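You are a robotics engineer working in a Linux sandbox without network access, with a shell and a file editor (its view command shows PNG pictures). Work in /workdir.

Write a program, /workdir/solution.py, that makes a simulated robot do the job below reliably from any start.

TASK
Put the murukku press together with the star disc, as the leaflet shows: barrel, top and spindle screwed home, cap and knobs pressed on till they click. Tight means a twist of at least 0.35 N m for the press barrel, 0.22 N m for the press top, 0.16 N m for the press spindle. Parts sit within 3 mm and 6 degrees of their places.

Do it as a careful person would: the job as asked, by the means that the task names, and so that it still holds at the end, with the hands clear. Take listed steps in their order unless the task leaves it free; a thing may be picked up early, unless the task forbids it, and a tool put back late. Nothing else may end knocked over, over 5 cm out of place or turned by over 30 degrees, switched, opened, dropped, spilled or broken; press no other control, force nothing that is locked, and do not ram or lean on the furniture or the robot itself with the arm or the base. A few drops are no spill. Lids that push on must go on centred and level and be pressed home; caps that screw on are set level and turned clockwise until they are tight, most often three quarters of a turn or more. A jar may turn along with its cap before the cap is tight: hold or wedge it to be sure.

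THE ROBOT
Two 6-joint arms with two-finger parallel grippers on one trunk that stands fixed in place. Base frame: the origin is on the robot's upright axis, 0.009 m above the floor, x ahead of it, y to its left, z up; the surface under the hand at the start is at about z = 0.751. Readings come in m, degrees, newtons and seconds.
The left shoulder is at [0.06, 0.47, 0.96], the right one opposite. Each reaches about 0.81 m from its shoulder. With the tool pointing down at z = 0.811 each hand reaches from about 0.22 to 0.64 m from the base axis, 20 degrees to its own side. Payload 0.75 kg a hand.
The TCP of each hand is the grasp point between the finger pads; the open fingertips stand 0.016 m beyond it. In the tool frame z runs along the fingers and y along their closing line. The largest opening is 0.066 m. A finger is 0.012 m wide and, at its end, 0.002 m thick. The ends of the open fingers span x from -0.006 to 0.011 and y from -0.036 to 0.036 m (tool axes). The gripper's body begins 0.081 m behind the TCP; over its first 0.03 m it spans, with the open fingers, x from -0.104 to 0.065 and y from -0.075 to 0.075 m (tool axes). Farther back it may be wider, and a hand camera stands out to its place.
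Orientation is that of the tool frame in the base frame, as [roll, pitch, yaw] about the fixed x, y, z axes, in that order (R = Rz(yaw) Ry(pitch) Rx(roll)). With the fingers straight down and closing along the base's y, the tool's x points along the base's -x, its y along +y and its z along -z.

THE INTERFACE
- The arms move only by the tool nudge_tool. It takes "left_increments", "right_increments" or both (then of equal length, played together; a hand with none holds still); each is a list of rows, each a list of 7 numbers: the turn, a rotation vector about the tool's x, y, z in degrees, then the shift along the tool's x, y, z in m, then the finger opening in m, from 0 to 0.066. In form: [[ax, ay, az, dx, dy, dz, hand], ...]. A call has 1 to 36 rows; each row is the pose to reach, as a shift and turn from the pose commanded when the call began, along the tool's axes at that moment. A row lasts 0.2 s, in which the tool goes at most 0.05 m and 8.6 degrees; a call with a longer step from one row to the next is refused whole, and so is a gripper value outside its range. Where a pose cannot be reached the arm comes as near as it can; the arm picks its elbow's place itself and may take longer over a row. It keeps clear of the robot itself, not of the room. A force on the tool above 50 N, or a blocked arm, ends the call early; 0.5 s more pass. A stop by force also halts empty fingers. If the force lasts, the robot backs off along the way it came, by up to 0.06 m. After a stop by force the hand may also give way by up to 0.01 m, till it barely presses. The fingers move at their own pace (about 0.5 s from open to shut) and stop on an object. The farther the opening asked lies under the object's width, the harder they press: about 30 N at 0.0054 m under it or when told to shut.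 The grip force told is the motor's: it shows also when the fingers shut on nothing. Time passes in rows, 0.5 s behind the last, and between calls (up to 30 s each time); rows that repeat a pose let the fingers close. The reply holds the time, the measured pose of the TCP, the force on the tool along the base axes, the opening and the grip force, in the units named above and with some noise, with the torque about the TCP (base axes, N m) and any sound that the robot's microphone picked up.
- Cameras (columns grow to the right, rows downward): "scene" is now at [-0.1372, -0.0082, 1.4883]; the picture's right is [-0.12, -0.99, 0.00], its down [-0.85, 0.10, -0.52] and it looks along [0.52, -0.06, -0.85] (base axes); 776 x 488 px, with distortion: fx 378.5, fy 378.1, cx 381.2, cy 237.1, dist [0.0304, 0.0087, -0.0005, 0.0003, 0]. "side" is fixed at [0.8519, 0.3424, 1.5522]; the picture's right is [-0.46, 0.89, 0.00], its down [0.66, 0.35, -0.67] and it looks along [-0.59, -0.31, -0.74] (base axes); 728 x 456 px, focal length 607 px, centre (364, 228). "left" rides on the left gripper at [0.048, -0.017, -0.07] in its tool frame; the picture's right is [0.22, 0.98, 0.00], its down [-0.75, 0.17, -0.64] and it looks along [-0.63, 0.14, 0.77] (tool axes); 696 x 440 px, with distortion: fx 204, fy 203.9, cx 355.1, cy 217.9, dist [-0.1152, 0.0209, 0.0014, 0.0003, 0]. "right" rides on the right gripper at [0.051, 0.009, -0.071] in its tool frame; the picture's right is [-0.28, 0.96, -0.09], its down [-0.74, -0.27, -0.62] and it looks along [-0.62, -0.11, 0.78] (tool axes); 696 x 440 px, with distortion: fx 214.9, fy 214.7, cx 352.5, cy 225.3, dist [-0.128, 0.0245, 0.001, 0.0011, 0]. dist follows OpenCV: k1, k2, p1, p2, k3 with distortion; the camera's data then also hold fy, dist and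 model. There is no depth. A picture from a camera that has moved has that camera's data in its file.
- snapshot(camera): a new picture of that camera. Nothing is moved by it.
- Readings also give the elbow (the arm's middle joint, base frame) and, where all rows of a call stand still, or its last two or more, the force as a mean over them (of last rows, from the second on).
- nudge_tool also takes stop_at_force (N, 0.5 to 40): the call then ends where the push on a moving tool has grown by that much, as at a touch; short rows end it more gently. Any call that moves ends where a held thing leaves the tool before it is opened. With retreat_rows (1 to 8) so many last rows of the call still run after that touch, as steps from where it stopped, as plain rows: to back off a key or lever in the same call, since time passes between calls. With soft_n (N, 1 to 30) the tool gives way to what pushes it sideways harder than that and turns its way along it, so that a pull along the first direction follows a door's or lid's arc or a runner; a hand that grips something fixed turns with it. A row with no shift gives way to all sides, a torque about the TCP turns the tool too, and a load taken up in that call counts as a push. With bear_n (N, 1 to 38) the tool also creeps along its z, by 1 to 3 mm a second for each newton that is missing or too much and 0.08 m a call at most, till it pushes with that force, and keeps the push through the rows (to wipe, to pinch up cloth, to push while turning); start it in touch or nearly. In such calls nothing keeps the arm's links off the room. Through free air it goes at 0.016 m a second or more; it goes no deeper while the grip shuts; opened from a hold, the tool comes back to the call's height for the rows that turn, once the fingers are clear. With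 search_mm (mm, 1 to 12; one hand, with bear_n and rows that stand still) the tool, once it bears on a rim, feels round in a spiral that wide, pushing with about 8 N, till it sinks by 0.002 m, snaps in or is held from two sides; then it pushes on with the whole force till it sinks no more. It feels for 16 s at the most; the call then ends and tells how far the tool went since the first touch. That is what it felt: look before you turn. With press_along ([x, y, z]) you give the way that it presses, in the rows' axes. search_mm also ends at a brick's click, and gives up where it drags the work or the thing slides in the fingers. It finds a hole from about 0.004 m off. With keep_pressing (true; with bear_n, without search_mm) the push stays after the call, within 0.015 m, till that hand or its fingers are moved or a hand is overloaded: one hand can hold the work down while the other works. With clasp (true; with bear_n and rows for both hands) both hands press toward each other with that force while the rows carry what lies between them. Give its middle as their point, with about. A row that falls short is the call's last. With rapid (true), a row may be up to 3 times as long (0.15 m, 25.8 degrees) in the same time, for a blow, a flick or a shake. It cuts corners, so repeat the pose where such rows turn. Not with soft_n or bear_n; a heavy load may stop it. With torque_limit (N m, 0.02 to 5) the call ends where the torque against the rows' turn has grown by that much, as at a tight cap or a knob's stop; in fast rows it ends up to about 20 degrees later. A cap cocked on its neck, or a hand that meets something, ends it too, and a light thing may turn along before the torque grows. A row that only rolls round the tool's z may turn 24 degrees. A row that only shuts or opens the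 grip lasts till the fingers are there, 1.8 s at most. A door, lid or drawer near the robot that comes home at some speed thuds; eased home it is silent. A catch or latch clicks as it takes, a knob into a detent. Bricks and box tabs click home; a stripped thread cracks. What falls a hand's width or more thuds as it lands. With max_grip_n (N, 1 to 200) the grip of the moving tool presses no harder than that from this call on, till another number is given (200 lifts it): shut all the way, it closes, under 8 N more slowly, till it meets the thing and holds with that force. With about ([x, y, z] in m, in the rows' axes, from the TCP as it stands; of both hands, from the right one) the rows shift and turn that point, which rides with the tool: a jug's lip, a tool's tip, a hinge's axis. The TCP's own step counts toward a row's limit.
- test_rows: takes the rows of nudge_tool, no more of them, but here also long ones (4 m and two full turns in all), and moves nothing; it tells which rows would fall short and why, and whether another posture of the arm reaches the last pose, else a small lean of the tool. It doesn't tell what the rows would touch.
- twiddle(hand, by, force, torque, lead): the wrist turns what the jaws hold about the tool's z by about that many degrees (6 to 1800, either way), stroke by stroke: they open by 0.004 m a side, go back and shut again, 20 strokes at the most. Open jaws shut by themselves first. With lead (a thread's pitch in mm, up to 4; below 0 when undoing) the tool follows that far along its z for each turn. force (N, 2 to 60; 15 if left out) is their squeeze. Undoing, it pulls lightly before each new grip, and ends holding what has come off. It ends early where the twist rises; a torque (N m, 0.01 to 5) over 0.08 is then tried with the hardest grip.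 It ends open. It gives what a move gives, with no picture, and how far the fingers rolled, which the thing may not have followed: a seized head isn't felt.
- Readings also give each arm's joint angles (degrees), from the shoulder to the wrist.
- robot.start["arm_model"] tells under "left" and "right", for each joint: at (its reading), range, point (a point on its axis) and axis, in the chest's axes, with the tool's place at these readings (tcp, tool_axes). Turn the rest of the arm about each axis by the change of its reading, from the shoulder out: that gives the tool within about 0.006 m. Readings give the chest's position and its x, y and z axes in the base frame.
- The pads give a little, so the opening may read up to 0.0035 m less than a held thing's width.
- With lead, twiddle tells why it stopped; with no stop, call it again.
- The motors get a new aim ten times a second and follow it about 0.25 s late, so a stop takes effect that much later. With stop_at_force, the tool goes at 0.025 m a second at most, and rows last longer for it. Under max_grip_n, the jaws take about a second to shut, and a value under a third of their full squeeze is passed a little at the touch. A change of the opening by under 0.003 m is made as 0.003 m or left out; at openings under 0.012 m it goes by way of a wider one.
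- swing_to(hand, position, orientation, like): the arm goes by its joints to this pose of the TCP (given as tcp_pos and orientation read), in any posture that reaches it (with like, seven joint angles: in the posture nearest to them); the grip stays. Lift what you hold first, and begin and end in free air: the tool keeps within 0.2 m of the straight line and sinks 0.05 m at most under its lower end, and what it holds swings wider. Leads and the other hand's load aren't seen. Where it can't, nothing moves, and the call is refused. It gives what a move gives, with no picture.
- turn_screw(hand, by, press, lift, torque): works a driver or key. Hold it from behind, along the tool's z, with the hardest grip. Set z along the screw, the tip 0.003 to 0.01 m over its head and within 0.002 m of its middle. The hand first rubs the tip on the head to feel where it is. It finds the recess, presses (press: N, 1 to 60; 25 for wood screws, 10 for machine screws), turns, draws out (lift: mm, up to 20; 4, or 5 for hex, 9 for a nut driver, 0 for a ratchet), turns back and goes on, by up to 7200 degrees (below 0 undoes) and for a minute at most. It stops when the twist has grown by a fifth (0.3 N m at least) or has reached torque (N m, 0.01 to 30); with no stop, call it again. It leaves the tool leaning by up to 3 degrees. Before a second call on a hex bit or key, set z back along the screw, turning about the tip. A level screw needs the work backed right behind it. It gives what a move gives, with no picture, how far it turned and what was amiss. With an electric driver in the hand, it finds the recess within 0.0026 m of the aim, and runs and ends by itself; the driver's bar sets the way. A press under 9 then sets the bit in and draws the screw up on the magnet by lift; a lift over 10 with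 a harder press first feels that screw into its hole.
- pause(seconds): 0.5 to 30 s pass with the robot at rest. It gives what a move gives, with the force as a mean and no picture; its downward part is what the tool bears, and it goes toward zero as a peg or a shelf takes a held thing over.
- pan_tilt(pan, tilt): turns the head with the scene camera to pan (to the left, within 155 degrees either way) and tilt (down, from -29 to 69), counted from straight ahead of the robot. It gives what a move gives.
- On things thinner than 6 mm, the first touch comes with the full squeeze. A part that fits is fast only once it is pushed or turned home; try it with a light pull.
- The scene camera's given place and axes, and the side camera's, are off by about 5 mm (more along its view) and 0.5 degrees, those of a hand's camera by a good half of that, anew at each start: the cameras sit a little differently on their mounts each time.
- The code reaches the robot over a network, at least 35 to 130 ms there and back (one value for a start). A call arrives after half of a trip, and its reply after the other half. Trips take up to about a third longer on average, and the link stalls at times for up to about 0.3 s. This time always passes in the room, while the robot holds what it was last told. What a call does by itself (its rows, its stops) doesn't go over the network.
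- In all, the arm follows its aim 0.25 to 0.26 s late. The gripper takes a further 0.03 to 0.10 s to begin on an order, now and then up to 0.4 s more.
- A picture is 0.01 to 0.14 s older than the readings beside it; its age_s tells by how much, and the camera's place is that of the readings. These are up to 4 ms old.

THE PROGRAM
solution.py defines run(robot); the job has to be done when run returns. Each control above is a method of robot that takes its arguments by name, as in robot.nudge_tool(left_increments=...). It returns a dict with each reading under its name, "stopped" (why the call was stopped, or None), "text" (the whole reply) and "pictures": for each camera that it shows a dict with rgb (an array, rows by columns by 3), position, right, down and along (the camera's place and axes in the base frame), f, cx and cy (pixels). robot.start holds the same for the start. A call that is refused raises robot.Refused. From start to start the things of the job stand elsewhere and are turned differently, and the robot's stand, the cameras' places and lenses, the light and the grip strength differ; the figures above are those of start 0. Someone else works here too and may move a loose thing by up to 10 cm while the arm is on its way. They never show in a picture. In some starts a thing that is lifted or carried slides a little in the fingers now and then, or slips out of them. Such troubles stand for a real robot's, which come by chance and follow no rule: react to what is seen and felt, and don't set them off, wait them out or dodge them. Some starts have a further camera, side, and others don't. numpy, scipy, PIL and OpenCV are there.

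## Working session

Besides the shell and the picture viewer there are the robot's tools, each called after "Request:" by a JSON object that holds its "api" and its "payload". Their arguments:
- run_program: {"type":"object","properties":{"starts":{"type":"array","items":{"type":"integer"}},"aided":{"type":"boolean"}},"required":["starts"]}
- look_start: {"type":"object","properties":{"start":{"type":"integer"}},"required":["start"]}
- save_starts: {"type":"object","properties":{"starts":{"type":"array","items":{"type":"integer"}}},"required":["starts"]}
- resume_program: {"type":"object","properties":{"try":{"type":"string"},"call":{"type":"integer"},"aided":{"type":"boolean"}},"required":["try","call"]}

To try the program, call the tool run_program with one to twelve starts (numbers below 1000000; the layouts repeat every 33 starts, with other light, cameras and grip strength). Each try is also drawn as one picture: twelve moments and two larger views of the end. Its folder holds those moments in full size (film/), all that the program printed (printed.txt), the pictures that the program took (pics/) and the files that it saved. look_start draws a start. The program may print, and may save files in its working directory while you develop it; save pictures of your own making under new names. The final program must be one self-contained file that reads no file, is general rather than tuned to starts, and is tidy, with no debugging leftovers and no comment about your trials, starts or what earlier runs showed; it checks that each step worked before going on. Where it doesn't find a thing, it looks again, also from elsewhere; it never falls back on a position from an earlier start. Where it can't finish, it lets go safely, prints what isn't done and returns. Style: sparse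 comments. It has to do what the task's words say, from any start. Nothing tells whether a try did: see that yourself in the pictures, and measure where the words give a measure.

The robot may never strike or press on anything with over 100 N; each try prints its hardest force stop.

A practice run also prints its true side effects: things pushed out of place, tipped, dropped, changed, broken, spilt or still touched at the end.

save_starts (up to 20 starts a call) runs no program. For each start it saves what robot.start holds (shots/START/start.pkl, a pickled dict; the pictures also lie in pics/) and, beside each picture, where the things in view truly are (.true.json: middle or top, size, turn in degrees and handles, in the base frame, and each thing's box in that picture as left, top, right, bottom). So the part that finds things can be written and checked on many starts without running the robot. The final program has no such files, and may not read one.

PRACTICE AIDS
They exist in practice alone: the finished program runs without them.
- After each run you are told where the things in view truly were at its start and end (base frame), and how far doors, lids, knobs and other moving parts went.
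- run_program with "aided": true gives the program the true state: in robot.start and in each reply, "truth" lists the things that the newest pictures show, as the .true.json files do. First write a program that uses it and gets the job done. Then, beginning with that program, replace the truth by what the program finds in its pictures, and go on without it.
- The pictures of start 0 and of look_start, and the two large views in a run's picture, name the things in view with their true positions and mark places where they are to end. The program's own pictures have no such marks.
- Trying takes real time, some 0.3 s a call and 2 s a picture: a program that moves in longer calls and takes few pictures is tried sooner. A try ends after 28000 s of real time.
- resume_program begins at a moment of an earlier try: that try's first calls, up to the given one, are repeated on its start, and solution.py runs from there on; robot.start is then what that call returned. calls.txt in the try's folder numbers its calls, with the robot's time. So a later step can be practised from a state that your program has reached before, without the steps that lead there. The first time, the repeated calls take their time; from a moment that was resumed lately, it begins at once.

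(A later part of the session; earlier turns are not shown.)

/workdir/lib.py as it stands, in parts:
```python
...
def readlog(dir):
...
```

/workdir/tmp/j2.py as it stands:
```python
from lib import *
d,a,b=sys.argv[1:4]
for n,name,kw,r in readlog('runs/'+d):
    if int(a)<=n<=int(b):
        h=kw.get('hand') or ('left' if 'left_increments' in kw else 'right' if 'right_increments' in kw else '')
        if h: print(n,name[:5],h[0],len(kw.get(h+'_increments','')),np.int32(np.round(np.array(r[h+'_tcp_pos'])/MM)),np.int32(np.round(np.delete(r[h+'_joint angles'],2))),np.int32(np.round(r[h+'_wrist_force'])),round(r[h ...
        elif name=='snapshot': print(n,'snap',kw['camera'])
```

Request:
{"api": "run_program", "payload": {"starts": [66,68,69,71,72,81,90,109,111,112,115,117]}}

```text
start 66: the program ran to its end; ended at 1574 s after 874 calls; force stops 0; side effects: none; picture: runs/045_start66/film.png
truly, at the start (base frame, m): press stand middle [0.413, -0.03, 0.79], turned -84.0 degrees; star disc middle [0.329, 0.19, 0.77], turned -84.0 degrees; press piston middle [0.388, 0.383, 0.788], turned 20.0 degrees; cross handle middle [0.467, -0.204, 0.772], turned 30.0 degrees; press barrel middle [0.428, 0.273, 0.797], turned -17.0 degrees; press top middle [0.448, 0.1, 0.776], turned -23.0 degrees; press spindle middle [0.305, -0.073, 0.761], turned 165.0 degrees; spindle cap middle [0.331, -0.365, 0.757], turned 45.0 degrees; wooden knob middle [0.489, -0.323, 0.771], turned -129.0 degrees; wooden knob middle [0.428, -0.299, 0.771], turned 114.0 degrees; pinhole disc middle [0.336, 0.27, 0.77], turned -92.0 degrees; disc board middle [0.387, 0.187, 0.76], turned -92.0 degrees; ribbon disc middle [0.332, 0.107, 0.77], turned -92.0 degrees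; murukku leaflet middle [0.6, 0.104, 0.884], turned -90.0 degrees; spindle board middle [0.417, -0.233, 0.77], turned -94.0 degrees
truly, at the end (base frame, m): press stand middle [0.412, -0.033, 0.79], turned -96.0 degrees; star disc middle [0.412, -0.033, 0.817], turned 137.0 degrees; press piston middle [0.411, -0.033, 0.855], turned -107.0 degrees; cross handle middle [0.412, -0.033, 0.966], turned 8.0 degrees; press barrel middle [0.412, -0.033, 0.856], turned 67.0 degrees; press top middle [0.412, -0.033, 0.898], turned 109.0 degrees; press spindle middle [0.412, -0.033, 0.932], turned 71.0 degrees; spindle cap middle [0.412, -0.033, 0.972], turned 166.0 degrees; wooden knob middle [0.359, -0.04, 0.977], turned -131.0 degrees; wooden knob middle [0.464, -0.025, 0.977], turned -81.0 degrees; press lever middle [0.455, 0.697, 0.819], turned to -0.0 degrees (shut 0.0, open 140.0); press plate middle [0.429, 0.674, 0.785], turned to -0.0 degrees (shut 0.0, open 112.0); puri press middle [0.427, 0.674, 0.785], turned -51.0 degrees; pinhole disc middle [0.337, 0.27, 0.77], turned -92.0 degrees; bottle cap middle [0.564, -0.515, 0.769], turned -14.0 degrees; spindle board middle [0.417, -0.233, 0.771], turned -94.0 degrees
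truly, parts that move: press lever turns from 0 (shut) to 140 (open) degrees: -0 at the start, -0 to -0 on the way, -0 at the end; press plate turns from 0 (shut) to 112 (open) degrees: -0 at the start, -0 to -0 on the way, -0 at the end

start 68: the program ran to its end; ended at 2022 s after 1175 calls; force stops 1, the hardest at 50 N; side effects: none; picture: runs/045_start68/film.png
truly, at the start (base frame, m): press stand middle [0.43, 0.033, 0.804], turned -79.0 degrees; star disc middle [0.346, 0.22, 0.786], turned -72.0 degrees; press piston middle [0.436, 0.278, 0.811], turned 55.0 degrees; cross handle middle [0.559, -0.28, 0.786], turned -8.0 degrees; press barrel middle [0.347, 0.448, 0.793], turned 117.0 degrees; press top middle [0.445, 0.168, 0.791], turned -19.0 degrees; press spindle middle [0.438, -0.363, 0.776], turned 177.0 degrees; spindle cap middle [0.344, -0.042, 0.772], turned 151.0 degrees; wooden knob middle [0.331, 0.067, 0.777], turned -100.0 degrees; wooden knob middle [0.561, -0.172, 0.786], turned -122.0 degrees; ribbon disc middle [0.359, 0.145, 0.786], turned -80.0 degrees; pinhole disc middle [0.334, 0.288, 0.786], turned -80.0 degrees; disc board middle [0.393, 0.225, 0.776], turned -80.0 degrees; murukku leaflet middle [0.607, 0.163, 0.899], turned -81.0 degrees; spindle board middle [0.483, -0.198, 0.785], turned -92.0 degrees
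truly, at the end (base frame, m): press stand middle [0.419, 0.039, 0.804], turned -113.0 degrees; star disc middle [0.419, 0.039, 0.831], turned 134.0 degrees; press piston middle [0.42, 0.039, 0.867], turned -46.0 degrees; cross handle middle [0.42, 0.039, 0.975], turned 2.0 degrees; press barrel middle [0.419, 0.039, 0.869], turned 126.0 degrees; press top middle [0.419, 0.039, 0.91], turned 52.0 degrees; press spindle middle [0.419, 0.039, 0.943], turned -176.0 degrees; spindle cap middle [0.419, 0.039, 0.982], turned 82.0 degrees; wooden knob middle [0.368, 0.037, 0.987], turned 179.0 degrees; wooden knob middle [0.471, 0.041, 0.987], turned -92.0 degrees; press lever middle [0.396, 0.69, 0.834], turned to -0.0 degrees (shut 0.0, open 140.0); press plate middle [0.361, 0.685, 0.8], turned to -0.0 degrees (shut 0.0, open 112.0); puri press middle [0.36, 0.686, 0.8], turned -83.0 degrees; pinhole disc middle [0.334, 0.288, 0.786], turned -80.0 degrees; disc board middle [0.393, 0.225, 0.776], turned -80.0 degrees
truly, parts that move: press lever turns from 0 (shut) to 140 (open) degrees: -0 at the start, -0 to -0 on the way, -0 at the end; press plate turns from 0 (shut) to 112 (open) degrees: -0 at the start, -0 to -0 on the way, -0 at the end
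spindle: it slipped out of the fingers

start 69: the program ran to its end; ended at 1911 s after 1142 calls; force stops 0; side effects: none; picture: runs/045_start69/film.png
truly, at the start (base frame, m): press stand middle [0.42, -0.052, 0.804], turned -89.0 degrees; star disc middle [0.381, 0.158, 0.783], turned 91.0 degrees; press piston middle [0.448, 0.165, 0.81], turned 83.0 degrees; cross handle middle [0.465, -0.248, 0.786], turned -30.0 degrees; press barrel middle [0.479, 0.325, 0.793], turned 139.0 degrees; press top middle [0.461, 0.077, 0.79], turned -162.0 degrees; press spindle middle [0.483, -0.2, 0.784], turned 17.0 degrees; spindle cap middle [0.308, 0.021, 0.772], turned 123.0 degrees; wooden knob middle [0.272, -0.35, 0.782], turned 177.0 degrees; wooden knob middle [0.373, -0.399, 0.78], turned -118.0 degrees; ribbon disc middle [0.377, 0.091, 0.783], turned -95.0 degrees; disc board middle [0.43, 0.16, 0.774], turned -95.0 degrees; pinhole disc middle [0.389, 0.236, 0.783], turned -95.0 degrees; murukku leaflet middle [0.618, 0.046, 0.899], turned -95.0 degrees; spindle board middle [0.401, -0.283, 0.785], turned -100.0 degrees
truly, at the end (base frame, m): press stand middle [0.418, -0.053, 0.804], turned -95.0 degrees; star disc middle [0.417, -0.052, 0.832], turned -7.0 degrees; press piston middle [0.417, -0.053, 0.87], turned 133.0 degrees; cross handle middle [0.418, -0.053, 0.981], turned 28.0 degrees; press barrel middle [0.418, -0.053, 0.871], turned -159.0 degrees; press top middle [0.418, -0.053, 0.913], turned 78.0 degrees; press spindle middle [0.418, -0.053, 0.947], turned 88.0 degrees; spindle cap middle [0.418, -0.053, 0.987], turned 147.0 degrees; wooden knob middle [0.371, -0.078, 0.993], turned -14.0 degrees; wooden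 knob middle [0.466, -0.028, 0.993], turned -73.0 degrees; press lever middle [0.539, 0.612, 0.833], turned to -0.0 degrees (shut 0.0, open 140.0); press plate middle [0.505, 0.62, 0.799], turned to -0.0 degrees (shut 0.0, open 112.0); bottle cap middle [0.515, -0.559, 0.784], turned 13.0 degrees; puri press middle [0.505, 0.622, 0.8], turned -107.0 degrees; spindle board middle [0.401, -0.283, 0.785], turned -100.0 degrees; pinhole disc middle [0.389, 0.236, 0.783], turned -95.0 degrees
truly, parts that move: press lever turns from 0 (shut) to 140 (open) degrees: -0 at the start, -0 to -0 on the way, -0 at the end; press plate turns from 0 (shut) to 112 (open) degrees: -0 at the start, -0 to -0 on the way, -0 at the end
barrel: it does not go in

start 71: the program ran to its end; ended at 2225 s after 1288 calls; force stops 6, the hardest at 60 N; side effects: the hand isn't clear of mp knob1; picture: runs/045_start71/film.png
truly, at the start (base frame, m): press stand middle [0.455, -0.081, 0.803], turned -90.0 degrees; star disc middle [0.38, 0.109, 0.786], turned 83.0 degrees; press piston middle [0.475, 0.105, 0.809], turned 77.0 degrees; cross handle middle [0.626, -0.399, 0.778], turned 94.0 degrees; press barrel middle [0.501, 0.276, 0.792], turned 14.0 degrees; press top middle [0.464, 0.042, 0.79], turned 127.0 degrees; press spindle middle [0.358, -0.122, 0.776], turned -132.0 degrees; spindle cap middle [0.354, -0.046, 0.773], turned -21.0 degrees; wooden knob middle [0.363, -0.248, 0.778], turned -38.0 degrees; wooden knob middle [0.507, -0.191, 0.778], turned 112.0 degrees; pinhole disc middle [0.364, 0.182, 0.786], turned -82.0 degrees; ribbon disc middle [0.386, 0.036, 0.786], turned -82.0 degrees; disc board middle [0.423, 0.116, 0.776], turned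 -82.0 degrees; murukku leaflet middle [0.632, 0.047, 0.9], turned -82.0 degrees; spindle board middle [0.487, -0.323, 0.785], turned -86.0 degrees
truly, at the end (base frame, m): press stand middle [0.457, -0.085, 0.803], turned -101.0 degrees; star disc middle [0.459, -0.085, 0.829], turned -99.0 degrees; press piston middle [0.457, -0.086, 0.864], turned 17.0 degrees; cross handle middle [0.457, -0.085, 0.968], turned -16.0 degrees; press barrel middle [0.457, -0.085, 0.865], turned 53.0 degrees; press top middle [0.457, -0.085, 0.904], turned 95.0 degrees; press spindle middle [0.457, -0.085, 0.936], turned -136.0 degrees; spindle cap middle [0.457, -0.085, 0.973], turned 2.0 degrees; wooden knob middle [0.363, -0.248, 0.778], turned -38.0 degrees; wooden knob middle [0.505, -0.099, 0.98], turned -98.0 degrees; ribbon disc middle [0.386, 0.036, 0.786], turned -82.0 degrees; murukku leaflet middle [0.632, 0.047, 0.9], turned -82.0 degrees; disc board middle [0.423, 0.116, 0.776], turned -82.0 degrees; pinhole disc middle [0.364, 0.182, 0.786], turned -82.0 degrees; spindle board middle [0.486, -0.325, 0.785], turned -86.0 degrees; flowered water bottle middle [0.861, 0.003, 0.904], turned -92.0 degrees
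truly, parts that move: press lever turns from 0 (shut) to 140 (open) degrees: -0 at the start, -0 to -0 on the way, -0 at the end; press plate turns from 0 (shut) to 112 (open) degrees: -0 at the start, -0 to -0 on the way, -0 at the end
disc: it is held so that it cannot be put in place
cap: it did not click
cap: it did not click
cap: it did not click
cap: it did not click
cap: it did not click
cap: it did not click
cap: it did not click

start 72: the program ran to its end; ended at 1951 s after 1104 calls; force stops 0; side effects: none; picture: runs/045_start72/film.png
truly, at the start (base frame, m): press stand middle [0.423, 0.034, 0.793], turned -95.0 degrees; star disc middle [0.373, 0.252, 0.772], turned 77.0 degrees; press piston middle [0.491, 0.217, 0.798], turned 92.0 degrees; cross handle middle [0.42, -0.31, 0.774], turned 94.0 degrees; press barrel middle [0.5, 0.3, 0.8], turned 1.0 degrees; press top middle [0.453, 0.168, 0.778], turned -162.0 degrees; press spindle middle [0.318, -0.151, 0.771], turned -133.0 degrees; spindle cap middle [0.31, 0.224, 0.76], turned 15.0 degrees; wooden knob middle [0.515, -0.274, 0.766], turned 153.0 degrees; wooden knob middle [0.278, -0.308, 0.766], turned -140.0 degrees; ribbon disc middle [0.369, 0.167, 0.772], turned -95.0 degrees; disc board middle [0.429, 0.243, 0.762], turned -95.0 degrees; pinhole disc middle [0.383, 0.328, 0.772], turned -95.0 degrees; murukku leaflet middle [0.617, 0.128, 0.887], turned -95.0 degrees; spindle board middle [0.392, -0.187, 0.773], turned -96.0 degrees
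truly, at the end (base frame, m): press stand middle [0.342, 0.024, 0.793], turned 85.0 degrees; star disc middle [0.34, 0.024, 0.82], turned -59.0 degrees; press piston middle [0.343, 0.023, 0.858], turned -45.0 degrees; cross handle middle [0.342, 0.024, 0.969], turned 35.0 degrees; press barrel middle [0.342, 0.024, 0.859], turned 45.0 degrees; press top middle [0.342, 0.024, 0.901], turned 24.0 degrees; press spindle middle [0.342, 0.024, 0.935], turned -88.0 degrees; spindle cap middle [0.342, 0.024, 0.975], turned 126.0 degrees; wooden knob middle [0.298, -0.007, 0.981], turned -67.0 degrees; wooden knob middle [0.386, 0.055, 0.981], turned 161.0 degrees; pinhole disc middle [0.383, 0.329, 0.772], turned -95.0 degrees; bottle cap middle [0.521, -0.49, 0.772], turned -13.0 degrees; press lever middle [0.534, 0.685, 0.822], turned to -0.0 degrees (shut 0.0, open 140.0); press plate middle [0.499, 0.691, 0.788], turned to -0.0 degrees (shut 0.0, open 112.0); puri press middle [0.499, 0.693, 0.788], turned -102.0 degrees; disc board middle [0.427, 0.244, 0.762], turned -95.0 degrees
truly, parts that move: press lever turns from 0 (shut) to 140 (open) degrees: -0 at the start, -0 to -0 on the way, -0 at the end; press plate turns from 0 (shut) to 112 (open) degrees: -0 at the start, -0 to -0 on the way, -0 at the end
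disc: the press is not where it was
disc: it is held so that it cannot be put in place

start 81: the program ran to its end; ended at 2001 s after 1140 calls; force stops 0; side effects: none; picture: runs/045_start81/film.png
truly, at the start (base frame, m): press stand middle [0.409, -0.154, 0.801], turned -87.0 degrees; star disc middle [0.374, 0.053, 0.783], turned 108.0 degrees; press piston middle [0.405, 0.226, 0.799], turned 112.0 degrees; cross handle middle [0.302, -0.479, 0.776], turned -79.0 degrees; press barrel middle [0.479, 0.114, 0.808], turned -179.0 degrees; press top middle [0.457, -0.02, 0.788], turned -171.0 degrees; press spindle middle [0.443, -0.279, 0.78], turned 47.0 degrees; spindle cap middle [0.398, -0.345, 0.778], turned -20.0 degrees; wooden knob middle [0.302, -0.274, 0.775], turned -176.0 degrees; wooden knob middle [0.337, -0.548, 0.775], turned -116.0 degrees; ribbon disc middle [0.371, -0.029, 0.783], turned -90.0 degrees; pinhole disc middle [0.372, 0.135, 0.783], turned -90.0 degrees; disc board middle [0.42, 0.053, 0.773], turned -90.0 degrees; spindle board middle [0.426, -0.378, 0.783], turned -98.0 degrees; murukku leaflet middle [0.617, -0.051, 0.897], turned -91.0 degrees
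truly, at the end (base frame, m): press stand middle [0.396, -0.161, 0.801], turned -169.0 degrees; star disc middle [0.396, -0.161, 0.827], turned 41.0 degrees; press piston middle [0.396, -0.162, 0.862], turned -50.0 degrees; cross handle middle [0.396, -0.161, 0.967], turned 155.0 degrees; press barrel middle [0.396, -0.161, 0.863], turned -114.0 degrees; press top middle [0.396, -0.161, 0.903], turned -64.0 degrees; press spindle middle [0.396, -0.161, 0.935], turned 35.0 degrees; spindle cap middle [0.396, -0.161, 0.973], turned -61.0 degrees; wooden knob middle [0.35, -0.139, 0.978], turned 176.0 degrees; wooden knob middle [0.441, -0.182, 0.978], turned -38.0 degrees; press lever middle [0.489, 0.507, 0.832], turned to -0.0 degrees (shut 0.0, open 140.0); press plate middle [0.455, 0.516, 0.798], turned to -0.0 degrees (shut 0.0, open 112.0); puri press middle [0.454, 0.517, 0.799], turned -106.0 degrees; spindle board middle [0.435, -0.372, 0.783], turned -96.0 degrees; bottle cap middle [0.563, -0.651, 0.783], turned -38.0 degrees
truly, parts that move: press lever turns from 0 (shut) to 140 (open) degrees: -0 at the start, -0 to -0 on the way, -0 at the end; press plate turns from 0 (shut) to 112 (open) degrees: -0 at the start, -0 to -0 on the way, -0 at the end
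top: stopped in row 6 (right hand): the held thing left the tool; the commanded pose is now the measured one
handle: stopped in row 6 (right hand): the held thing left the tool; the commanded pose is now the measured one

start 90: the program ran to its end; ended at 1960 s after 1167 calls; force stops 0; side effects: none; picture: runs/045_start90/film.png
truly, at the start (base frame, m): press stand middle [0.421, -0.015, 0.797], turned -104.0 degrees; star disc middle [0.412, 0.197, 0.774], turned -80.0 degrees; press piston middle [0.504, 0.217, 0.802], turned -105.0 degrees; cross handle middle [0.505, -0.24, 0.769], turned 73.0 degrees; press barrel middle [0.555, 0.35, 0.785], turned 138.0 degrees; press top middle [0.503, 0.126, 0.781], turned 147.0 degrees; press spindle middle [0.415, -0.361, 0.773], turned -75.0 degrees; spindle cap middle [0.34, 0.196, 0.763], turned 8.0 degrees; wooden knob middle [0.288, -0.38, 0.769], turned -20.0 degrees; wooden knob middle [0.467, -0.141, 0.777], turned 30.0 degrees; ribbon disc middle [0.396, 0.124, 0.774], turned -101.0 degrees; disc board middle [0.461, 0.189, 0.765], turned -101.0 degrees; spindle board middle [0.378, -0.236, 0.777], turned -100.0 degrees; pinhole disc middle [0.425, 0.274, 0.774], turned -101.0 degrees; murukku leaflet middle [0.636, 0.056, 0.889], turned -101.0 degrees
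truly, at the end (base frame, m): press stand middle [0.421, -0.02, 0.797], turned -121.0 degrees; star disc middle [0.422, -0.021, 0.825], turned -65.0 degrees; press piston middle [0.421, -0.02, 0.865], turned 172.0 degrees; cross handle middle [0.421, -0.02, 0.98], turned -11.0 degrees; press barrel middle [0.421, -0.02, 0.866], turned 37.0 degrees; press top middle [0.421, -0.02, 0.91], turned 95.0 degrees; press spindle middle [0.421, -0.02, 0.945], turned -8.0 degrees; spindle cap middle [0.421, -0.02, 0.987], turned -80.0 degrees; wooden knob middle [0.476, -0.031, 0.993], turned -106.0 degrees; wooden knob middle [0.367, -0.009, 0.993], turned 167.0 degrees; bottle cap middle [0.479, -0.536, 0.775], turned -13.0 degrees; pinhole disc middle [0.425, 0.274, 0.774], turned -101.0 degrees; press plate middle [0.57, 0.64, 0.79], turned to -0.0 degrees (shut 0.0, open 112.0); spindle board middle [0.379, -0.236, 0.777], turned -100.0 degrees; press lever middle [0.602, 0.654, 0.824], turned to -0.0 degrees (shut 0.0, open 140.0); puri press middle [0.569, 0.641, 0.791], turned -70.0 degrees
truly, parts that move: press plate turns from 0 (shut) to 112 (open) degrees: -0 at the start, -0 to -0 on the way, -0 at the end; press lever turns from 0 (shut) to 140 (open) degrees: -0 at the start, -0 to -0 on the way, -0 at the end
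piston: stopped in row 8 (left hand): the held thing left the tool; the commanded pose is now the measured one

start 109: the program ran to its end; ended at 1746 s after 1076 calls; force stops 0; side effects: none; picture: runs/045_start109/film.png
truly, at the start (base frame, m): press stand middle [0.508, 0.048, 0.803], turned -98.0 degrees; star disc middle [0.4, 0.248, 0.785], turned -73.0 degrees; press piston middle [0.482, 0.266, 0.81], turned -87.0 degrees; cross handle middle [0.629, -0.203, 0.785], turned 6.0 degrees; press barrel middle [0.409, 0.414, 0.792], turned 4.0 degrees; press top middle [0.489, 0.2, 0.79], turned -130.0 degrees; press spindle middle [0.456, -0.269, 0.775], turned -114.0 degrees; spindle cap middle [0.512, -0.363, 0.771], turned 59.0 degrees; wooden knob middle [0.426, -0.112, 0.777], turned 86.0 degrees; wooden knob middle [0.558, -0.238, 0.785], turned -16.0 degrees; spindle board middle [0.556, -0.152, 0.784], turned -88.0 degrees; ribbon disc middle [0.422, 0.176, 0.785], turned -78.0 degrees; pinhole disc middle [0.389, 0.323, 0.785], turned -78.0 degrees; disc board middle [0.453, 0.259, 0.775], turned -78.0 degrees; murukku leaflet middle [0.666, 0.206, 0.898], turned -78.0 degrees
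truly, at the end (base frame, m): press stand middle [0.497, 0.047, 0.803], turned -108.0 degrees; star disc middle [0.497, 0.048, 0.829], turned 175.0 degrees; press piston middle [0.497, 0.048, 0.866], turned -42.0 degrees; cross handle middle [0.497, 0.047, 0.974], turned 52.0 degrees; press barrel middle [0.497, 0.047, 0.867], turned -55.0 degrees; press top middle [0.497, 0.047, 0.908], turned -21.0 degrees; press spindle middle [0.497, 0.047, 0.941], turned -67.0 degrees; spindle cap middle [0.497, 0.047, 0.98], turned 160.0 degrees; wooden knob middle [0.465, 0.006, 0.985], turned -42.0 degrees; wooden knob middle [0.529, 0.089, 0.985], turned -160.0 degrees; press lever middle [0.427, 0.717, 0.833], turned to -0.0 degrees (shut 0.0, open 140.0); pinhole disc middle [0.39, 0.322, 0.785], turned -78.0 degrees; press plate middle [0.393, 0.71, 0.799], turned to -0.0 degrees (shut 0.0, open 112.0); puri press middle [0.392, 0.711, 0.799], turned -80.0 degrees; disc board middle [0.453, 0.259, 0.775], turned -78.0 degrees
truly, parts that move: press lever turns from 0 (shut) to 140 (open) degrees: -0 at the start, -0 to -0 on the way, -0 at the end; press plate turns from 0 (shut) to 112 (open) degrees: -0 at the start, -0 to -0 on the way, -0 at the end

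start 111: the program ran to its end; ended at 2481 s after 1541 calls; force stops 1, the hardest at 53 N; side effects: none; picture: runs/045_start111/film.png
truly, at the start (base frame, m): press stand middle [0.435, 0.034, 0.807], turned -92.0 degrees; star disc middle [0.362, 0.245, 0.787], turned -91.0 degrees; press piston middle [0.43, 0.309, 0.814], turned 137.0 degrees; cross handle middle [0.383, -0.169, 0.787], turned -110.0 degrees; press barrel middle [0.358, 0.402, 0.796], turned 147.0 degrees; press top middle [0.447, 0.17, 0.793], turned -68.0 degrees; press spindle middle [0.485, -0.098, 0.787], turned -50.0 degrees; spindle cap middle [0.529, -0.072, 0.783], turned 119.0 degrees; wooden knob middle [0.612, -0.222, 0.78], turned -13.0 degrees; wooden knob middle [0.508, -0.28, 0.788], turned -172.0 degrees; pinhole disc middle [0.359, 0.325, 0.787], turned -86.0 degrees; spindle board middle [0.49, -0.187, 0.788], turned -81.0 degrees; disc board middle [0.417, 0.252, 0.777], turned -86.0 degrees; ribbon disc middle [0.37, 0.172, 0.787], turned -86.0 degrees; murukku leaflet middle [0.629, 0.172, 0.901], turned -84.0 degrees
truly, at the end (base frame, m): press stand middle [0.429, 0.043, 0.807], turned -147.0 degrees; star disc middle [0.429, 0.043, 0.835], turned 80.0 degrees; press piston middle [0.428, 0.044, 0.874], turned 151.0 degrees; cross handle middle [0.429, 0.043, 0.987], turned 171.0 degrees; press barrel middle [0.429, 0.043, 0.875], turned 139.0 degrees; press top middle [0.429, 0.043, 0.918], turned 69.0 degrees; press spindle middle [0.429, 0.043, 0.953], turned 171.0 degrees; spindle cap middle [0.429, 0.043, 0.994], turned 85.0 degrees; wooden knob middle [0.482, 0.034, 0.999], turned 38.0 degrees; wooden knob middle [0.375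, 0.051, 0.999], turned -164.0 degrees; pinhole disc middle [0.359, 0.325, 0.787], turned -86.0 degrees; press lever middle [0.432, 0.721, 0.836], turned to -0.0 degrees (shut 0.0, open 140.0); press plate middle [0.397, 0.723, 0.802], turned to -0.0 degrees (shut 0.0, open 112.0); puri press middle [0.396, 0.724, 0.802], turned -96.0 degrees; disc board middle [0.417, 0.252, 0.777], turned -86.0 degrees; ribbon disc middle [0.37, 0.172, 0.787], turned -86.0 degrees
truly, parts that move: press lever turns from 0 (shut) to 140 (open) degrees: -0 at the start, -0 to -0 on the way, -0 at the end; press plate turns from 0 (shut) to 112 (open) degrees: -0 at the start, -0 to -0 on the way, -0 at the end

start 112: the program ran to its end; ended at 1525 s after 848 calls; force stops 0; side effects: none; picture: runs/045_start112/film.png
truly, at the start (base frame, m): press stand middle [0.448, -0.12, 0.792], turned -106.0 degrees; star disc middle [0.428, 0.108, 0.772], turned -120.0 degrees; press piston middle [0.501, 0.1, 0.798], turned -48.0 degrees; cross handle middle [0.336, -0.458, 0.766], turned 173.0 degrees; press barrel middle [0.517, 0.179, 0.789], turned -170.0 degrees; press top middle [0.518, 0.038, 0.778], turned -177.0 degrees; press spindle middle [0.35, -0.085, 0.764], turned -148.0 degrees; spindle cap middle [0.511, -0.462, 0.761], turned -49.0 degrees; wooden knob middle [0.379, -0.268, 0.774], turned -123.0 degrees; wooden knob middle [0.302, -0.264, 0.766], turned -146.0 degrees; ribbon disc middle [0.417, 0.032, 0.772], turned -100.0 degrees; pinhole disc middle [0.442, 0.18, 0.772], turned -100.0 degrees; disc board middle [0.476, 0.098, 0.763], turned -100.0 degrees; spindle board middle [0.413, -0.323, 0.773], turned -89.0 degrees
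truly, at the end (base frame, m): press stand middle [0.446, -0.123, 0.792], turned -145.0 degrees; star disc middle [0.445, -0.124, 0.819], turned 144.0 degrees; press piston middle [0.446, -0.123, 0.856], turned -17.0 degrees; cross handle middle [0.446, -0.123, 0.964], turned 75.0 degrees; press barrel middle [0.446, -0.123, 0.857], turned -137.0 degrees; press top middle [0.446, -0.123, 0.898], turned -73.0 degrees; press spindle middle [0.446, -0.123, 0.931], turned 15.0 degrees; spindle cap middle [0.446, -0.123, 0.97], turned 51.0 degrees; wooden knob middle [0.459, -0.073, 0.975], turned 165.0 degrees; wooden knob middle [0.433, -0.174, 0.975], turned -112.0 degrees; spindle board middle [0.413, -0.323, 0.773], turned -89.0 degrees; bottle cap middle [0.509, -0.64, 0.773], turned -25.0 degrees; press plate middle [0.595, 0.555, 0.788], turned to -0.0 degrees (shut 0.0, open 112.0); press lever middle [0.629, 0.566, 0.822], turned to -0.0 degrees (shut 0.0, open 140.0); puri press middle [0.594, 0.556, 0.789], turned -75.0 degrees
truly, parts that move: press plate turns from 0 (shut) to 112 (open) degrees: -0 at the start, -0 to -0 on the way, -0 at the end; press lever turns from 0 (shut) to 140 (open) degrees: -0 at the start, -0 to -0 on the way, -0 at the end

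start 115: the program ran to its end; ended at 2040 s after 1259 calls; force stops 0; side effects: none; picture: runs/045_start115/film.png
truly, at the start (base frame, m): press stand middle [0.539, -0.042, 0.808], turned -80.0 degrees; star disc middle [0.438, 0.151, 0.787], turned -50.0 degrees; press piston middle [0.53, 0.158, 0.814], turned 91.0 degrees; cross handle middle [0.672, -0.276, 0.789], turned 137.0 degrees; press barrel middle [0.478, 0.315, 0.795], turned 131.0 degrees; press top middle [0.556, 0.094, 0.793], turned -175.0 degrees; press spindle middle [0.483, -0.271, 0.782], turned 110.0 degrees; spindle cap middle [0.43, -0.079, 0.774], turned 117.0 degrees; wooden knob middle [0.497, -0.185, 0.788], turned 176.0 degrees; wooden knob middle [0.539, -0.402, 0.78], turned 29.0 degrees; ribbon disc middle [0.456, 0.076, 0.787], turned -78.0 degrees; pinhole disc middle [0.423, 0.233, 0.787], turned -78.0 degrees; disc board middle [0.489, 0.165, 0.777], turned -78.0 degrees
truly, at the end (base frame, m): press stand middle [0.502, -0.08, 0.808], turned 145.0 degrees; star disc middle [0.503, -0.081, 0.836], turned -138.0 degrees; press piston middle [0.503, -0.08, 0.875], turned 47.0 degrees; cross handle middle [0.637, -0.228, 0.783], turned -170.0 degrees; press barrel middle [0.502, -0.08, 0.876], turned -46.0 degrees; press top middle [0.502, -0.08, 0.92], turned -1.0 degrees; press spindle middle [0.502, -0.08, 0.955], turned -153.0 degrees; spindle cap middle [0.415, -0.079, 0.774], turned 116.0 degrees; wooden knob middle [0.495, -0.195, 0.788], turned -180.0 degrees; wooden knob middle [0.539, -0.402, 0.78], turned 29.0 degrees; press lever middle [0.439, 0.644, 0.835], turned to -0.0 degrees (shut 0.0, open 140.0); press plate middle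 [0.411, 0.624, 0.801], turned to -0.0 degrees (shut 0.0, open 112.0); puri press middle [0.41, 0.624, 0.802], turned -56.0 degrees; pinhole disc middle [0.423, 0.233, 0.787], turned -78.0 degrees
truly, parts that move: press lever turns from 0 (shut) to 140 (open) degrees: -0 at the start, -0 to -0 on the way, -0 at the end; press plate turns from 0 (shut) to 112 (open) degrees: -0 at the start, -0 to -0 on the way, -0 at the end
handle: it slipped out of the fingers
handle: no hand can take hold of it
handle: no hand can take hold of it
handle: it is not to be seen
handle: it is not to be seen
handle: it is not to be seen
handle: it is not to be seen

start 117: the program ran to its end; ended at 1706 s after 1027 calls; force stops 0; side effects: none; picture: runs/045_start117/film.png
truly, at the start (base frame, m): press stand middle [0.428, -0.109, 0.8], turned -93.0 degrees; star disc middle [0.379, 0.115, 0.781], turned 82.0 degrees; press piston middle [0.476, 0.134, 0.806], turned 6.0 degrees; cross handle middle [0.507, -0.402, 0.782], turned -150.0 degrees; press barrel middle [0.484, 0.273, 0.789], turned -45.0 degrees; press top middle [0.467, 0.054, 0.786], turned -90.0 degrees; press spindle middle [0.528, -0.327, 0.775], turned 113.0 degrees; spindle cap middle [0.394, -0.486, 0.768], turned -33.0 degrees; wooden knob middle [0.324, -0.14, 0.773], turned 55.0 degrees; wooden knob middle [0.356, -0.328, 0.781], turned 109.0 degrees; ribbon disc middle [0.378, 0.045, 0.781], turned -88.0 degrees; pinhole disc middle [0.373, 0.19, 0.781], turned -88.0 degrees; disc board middle [0.427, 0.119, 0.771], turned -88.0 degrees; murukku leaflet middle [0.627, 0.024, 0.895], turned -88.0 degrees; spindle board middle [0.429, -0.321, 0.781], turned -78.0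 degrees
truly, at the end (base frame, m): press stand middle [0.421, -0.124, 0.8], turned -175.0 degrees; star disc middle [0.422, -0.124, 0.826], turned 38.0 degrees; press piston middle [0.42, -0.123, 0.863], turned 34.0 degrees; cross handle middle [0.421, -0.123, 0.97], turned -168.0 degrees; press barrel middle [0.421, -0.124, 0.864], turned -123.0 degrees; press top middle [0.421, -0.124, 0.905], turned 168.0 degrees; press spindle middle [0.421, -0.124, 0.937], turned 13.0 degrees; spindle cap middle [0.421, -0.124, 0.976], turned -130.0 degrees; wooden knob middle [0.37, -0.134, 0.981], turned -69.0 degrees; wooden knob middle [0.471, -0.113, 0.981], turned -115.0 degrees; press lever middle [0.475, 0.605, 0.83], turned to -0.0 degrees (shut 0.0, open 140.0); press plate middle [0.446, 0.585, 0.796], turned to -0.0 degrees (shut 0.0, open 112.0); puri press middle [0.445, 0.586, 0.796], turned -58.0 degrees; spindle board middle [0.438, -0.321, 0.781], turned -80.0 degrees; bottle cap middle [0.6, -0.589, 0.781], turned -59.0 degrees; pinhole disc middle [0.373, 0.19, 0.781], turned -88.0 degrees
truly, parts that move: press lever turns from 0 (shut) to 140 (open) degrees: -0 at the start, -0 to -0 on the way, -0 at the end; press plate turns from 0 (shut) to 112 (open) degrees: -0 at the start, -0 to -0 on the way, -0 at the end
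```

```bash
cd /workdir; cat > ov <<'EOF'
#!/bin/sh
grep "TIGHT\|FOUND\|TROUBLE\|STOPPED\|route" runs/$1_start*/out.txt | cut -c10-85 | sed 's/\/out.txt//; s/  */ /g; s/TIGHT //; s/FOUND //; s/TROUBLE /!/' | awk -F: '{if($1!=l){printf "\n%s:", $1; l=$1}; $1=""; printf "%s;", $0}'; echo
EOF
chmod +x ov; ./ov 045; ./show 045_start71 'likel\|   press\|twist\|down\|stroke\|watch' | sed -n '/==== cap/,$p' | cut -c1-80 | head -75
```

```text
start109: True 121;  0.539;  0.421;  0.294; True 1026;
start111: False 121; False 223; True 327;  0.601; False 603; True 705; STOPPED 754 None;  0.414;  0.254; True 1466;
start112: True 121;  0.633;  0.404;  0.404;
start115: True 121;  0.656;  0.418;  0.37; STOPPED 783 stopped in row 9 (right hand)  the held thing l; !783 it slipped out of the fingers; True 891; !891 no hand can take hold of it; False 998; True 1098; True 1235; !1235 no hand can take hold of it; !1241 it is not to be seen; !1247 it is not to be seen; !1253 it is not to be seen; !1259 it is not to be seen;
start117: True 121;  0.641;  0.392; STOPPED 590 None;  0.345; STOPPED 893 None;
start66: True 121;  0.659;  0.458;  0.348;
start68: True 121;  0.525;  0.379; STOPPED 513 stopped in row 7 (right hand)  the held thing le; !513 it slipped out of the fingers; True 621;  0.218;
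start69: True 121;  route -2.9; !310 it does not go in;  0.592; STOPPED 425 None;  0.32; STOPPED 653 None;  0.299;
start71: True 121; !134 it is held so that it cannot be put in place; True 281;  0.618;  0.455;  0.34;  route -2.18; !985 it did not click; !1034 it did not click; !1087 it did not click; !1137 it did not click; !1186 it did not click; !1238 it did not click; !1288 it did not click;
start72: True 121; !144 the press is not where it was; True 262; !312 it is held so that it cannot be put in place;  0.676;  0.615;  0.343;
start81: True 121;  route -2.1;  0.559; !374 stopped in row 6 (right hand)  the held thing le; True 484;  0.415;  0.333; !778 stopped in row 6 (right hand)  the held thing le; True 887;
start90: True 121;  0.888; !290 stopped in row 8 (left hand)  the held thing lef; True 398;  0.401;  0.381; STOPPED 1069 None;
==== cap
 grasp 1.09 right (7 17.6 3) 20 False
 at [0.6 0.1 0.5] 3.5
 grip 0.365
 load 881 [ 2. 0.8 25. ] 0.0975
 load 884 [-0.5 0.2 9.4] 0.142
 settled True [-0. -0.1 2.5]
 load 896 [-0.2 0.6 -5.8] 0.329
 push 3 [0. 0. 0.] -2.1 
 push 7 [-0.2 0. -0.1] 2.32 
 push 11 [ 0.2 -0.4 -1. ] 9.33 snap
 INSPECT 905 0.164 -0.906 1.48e-06 0.491
MARK cap 912 clock 1630 real 2510 cpu 187 mem 318
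==== knob
 grasp 0.916 right (20.5 22.8 5) 50 False
 at [-0.2 0.4 0.1] 4
 grip -0.42
 load 934 [ 0.7 -2.7 24.1] 0.0759
 load 937 [-0.1 0.1 6.3] 0.189
 settled True [-0.2 -0.1 1.3]
 load 948 [ 0.7 -0.1 -14.4] 0.141
 INSPECT 954 0.585 1.9 1.21e-06 0.569
 route -2.18
 push 3 [0. 0. 0.] 4.49 
 push 7 [-0.1 -0.1 0. ] 4.47 
 push 11 [-0.2 -0.3 0. ] 4.86 
 push 15 [-0.3 -0.4 0. ] 6.39 
 push 19 [-0.3 -0.5 0. ] 8.24 
 push 23 [-0.5 -0.5 0.2] 11.7 
 push 27 [-0.5 -0.6 0.1] 24.3 
 push 31 [-0.5 -0.7 0.1] 28.5 
 push 35 [-0.5 -0.7 0.1] 30.9 
 push 44 [-0.6 -0.9 0.1] 32.9 
 INSPECT 985 0.684 -1.39 1.21e-06 0.514
TROUBLE 985 it did not click
 INSPECT 1005 0.76 -1.53 1.21e-06 0.648
 push 3 [0. 0. 0.] 1.19 
 push 7 [0.2 0.1 0. ] 11.1 
 push 11 [0.2 0.1 0. ] 18.1 
 push 15 [ 0.1 -0. 0. ] 15 
 push 19 [ 0.3 -0. -0.1] 27.4 
 push 23 [ 0.4 0.1 -0.1] 38.5 
 push 27 [ 0.3 -0.1 -0.1] 40.2 
 INSPECT 1034 0.78 -1.35 1.21e-06 0.541
TROUBLE 1034 it did not click
 INSPECT 1054 0.421 -1.62 1.21e-06 0.642
 push 3 [0. 0. 0.] 5.89 
 push 7 [-0.1 -0.1 -0.1] 4.35 
 push 11 [-0.1 -0.1 -0.1] 8.88 
 push 15 [-0.1 -0.3 -0.1] 8.97 
 push 19 [-0.1 -0.3 -0.1] 13.4 
 push 23 [-0.3 -0.4 -0.1] 19.9 
 push 27 [-0.3 -0.5 -0.1] 21.7 
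 push 31 [-0.2 -0.5 -0.1] 28.8 
 push 35 [-0.2 -0.5 -0.1] 37.4 
 push 56 [-0.1 -0.7 0.1] 37.2 
 INSPECT 1087 1.08 -1.43 1.21e-06 0.533
TROUBLE 1087 it did not click
 INSPECT 1106 0.757 -1.55 1.21e-06 0.622
 push 3 [0. 0. 0.] 5.42 
 push 7 [ 0. -0.1 -0.1] 6.71 
 push 11 [-0. -0.1 -0.1] 7.36 
 push 15 [-0. -0.1 -0.1] 9.77 
 push 19 [-0.1 -0.3 -0.1] 13.8 
 push 23 [-0.1 -0.3 -0.1] 14.9 
 push 27 [-0.6 -0.5 -0.1] 21.3 
 push 31 [-0.4 -0.5 -0.1] 17.9 
 push 35 [-0.5 -0.8 -0.1] 31.7 
 push 60 [-0.6 -0.8 -0.1] 27 
 INSPECT 1137 0.747 -1.35 1.21e-06 0.506
TROUBLE 1137 it did not click
 INSPECT 1156 0.469 -1.58 1.21e-06 0.62
 push 3 [0. 0. 0.] 4.79 
 push 7 [-0.1 -0.1 0. ] 4.62 
 push 11 [-0.2 -0.2 -0.1] 7.58 
```

```bash
cd /workdir; cat > tmp/hd.py <<'EOF'
from lib import *
import glob
for d in sorted(glob.glob('runs/%s*'%sys.argv[1])):
    if os.path.exists(d+'/log.pkl'):
        h=[(l[0],l[3]['heard']) for l in readlog(d) if l[3].get('heard')]
        if [x[1] for x in h if 'thud' not in x[1]]!=['snap']*3 and h: print(d[5:],*['%d:%s'%x for x in h])
EOF
./py tmp/hd.py 04[2-5]; ./py tmp/j2.py 045_start71 920 962
```

```text
042_start74 708:snap 769:snap
042_start75 813:snap 857:pop 876:snap 904:snap 969:snap
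043_start23 766:snap 809:pop 826:snap 848:snap 906:pop 907:snap 928:snap
043_start29 784:snap 849:snap 1015:thud 1030:pop 1164:thud
043_start30 748:snap 790:pop 807:snap 827:snap 973:snap
044_start57 840:snap 903:snap
045_start71 898:snap 946:pop 949:snap
920 nudge r 4 [ 512 -204  788] [18 49 73 38 66 70] [2 2 3] 36  
921 nudge r 2 [ 511 -204  785] [18 49 74 39 66 70] [3 1 3] 36  
922 nudge r 2 [ 510 -203  784] [18 49 74 39 65 69] [2 1 4] 36  
923 nudge r 2 [ 509 -203  783] [18 49 74 40 66 69] [-8 -2  5] 20  
924 nudge r 9 [ 512 -204  828] [18 45 72 37 70 73] [-1  0 -4] 20  
925 nudge r 26 [ 504 -178 1041] [ 18  20  80  50  66 -78] [12  5  1] 20  
926 nudge r 5 [ 504 -111 1029] [ 26  25  74  48  60 -71] [-10  -6  -2] 20  
927 swing r 0 [ 504 -109 1029] [ 26  25  74  47  60 -71] [-10  -6  -2] 20  
928 nudge l 2 [ 300  501 1080] [ -8 -22 108   0  94  -7] [6 1 5] 66  
929 nudge l 26 [ 300  -55 1037] [ 82  25  96  73 -58  93] [ 0 10  1] 66  
930 nudge l 7 [ 426 -111  981] [ 69  46  70  70 -46  89] [-6 12  2] 66  
931 swing l 0 [ 427 -110  983] [ 69  46  70  70 -46  89] [ 0  0 -5] 66  
933 snap left
934 snap right
935 nudge r 5 [ 503 -106 1011] [ 27  26  76  48  58 -73] [2 0 5] 20  
936 snap left
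937 snap right
938 nudge r 2 [ 503 -107 1007] [ 27  26  77  49  57 -74] [2 1 4] 20  
939 nudge r 2 [ 503 -107 1006] [ 27  26  77  49  57 -74] [-3 -2  2] 20  
940 nudge r 2 [ 503 -106 1002] [ 27  26  78  50  56 -75] [4 1 3] 20  
941 nudge r 2 [ 504 -106 1001] [ 27  26  78  50  56 -75] [2 0 4] 20  
942 nudge r 2 [ 503 -106  999] [ 27  26  78  50  56 -75] [3 0 3] 20  
943 nudge r 2 [ 503 -106  995] [ 27  26  78  50  55 -76] [ 0 -1  3] 20  
944 nudge r 2 [ 504 -105  991] [ 27  27  79  51  55 -77] [ 1 -1  4] 20  
945 nudge r 2 [ 503 -105  991] [ 27  27  79  51  55 -77] [3 2 7] 20  
946 nudge r 2 [ 504 -106  990] [ 27  27  79  51  54 -76] [4 2 7] 20 pop 
947 snap left
948 snap right
949 nudge r 2 [ 503 -106  984] [ 27  27  79  50  55 -76] [3 1 2] 31 snap 
950 nudge r 6 [ 503 -106 1007] [ 27  26  76  48  57 -72] [ 0 -1 -5] 31  
951 swing r 0 [ 503 -106 1008] [ 27  26  76  48  57 -72] [13  6  0] 31  
953 snap left
954 snap right
955 nudge l 7 [ 300  -57 1042] [ 82  25  95  74 -58  92] [  2 -11  -2] 66  
956 nudge l 26 [ 302  500 1081] [ -7 -22 108   0  94  -7] [8 1 4] 66  
957 swing l 0 [ 300  499 1081] [ -7 -22 108   0  94  -7] [8 0 4] 66  
958 nudge r 17 [ 300 -499 1080] [ -7 -22 108   0  94  -7] [ 8 -1  4] 31  
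959 swing r 0 [ 299 -500 1080] [ -7 -22 108   0  94  -7] [ 2  1 -2] 31  
960 nudge r 2 [ 298 -501 1080] [ -7 -22 108   0  94  -7] [ 1  0 -2] 0  
961 nudge r 16 [ 461  -84 1016] [44 37 43  0 91  3] [-12 -12  -5] 0  
962 swing r 0 [ 462  -83 1016] [44 38 43  0 91  3] [-10 -10  -5] 0  
```

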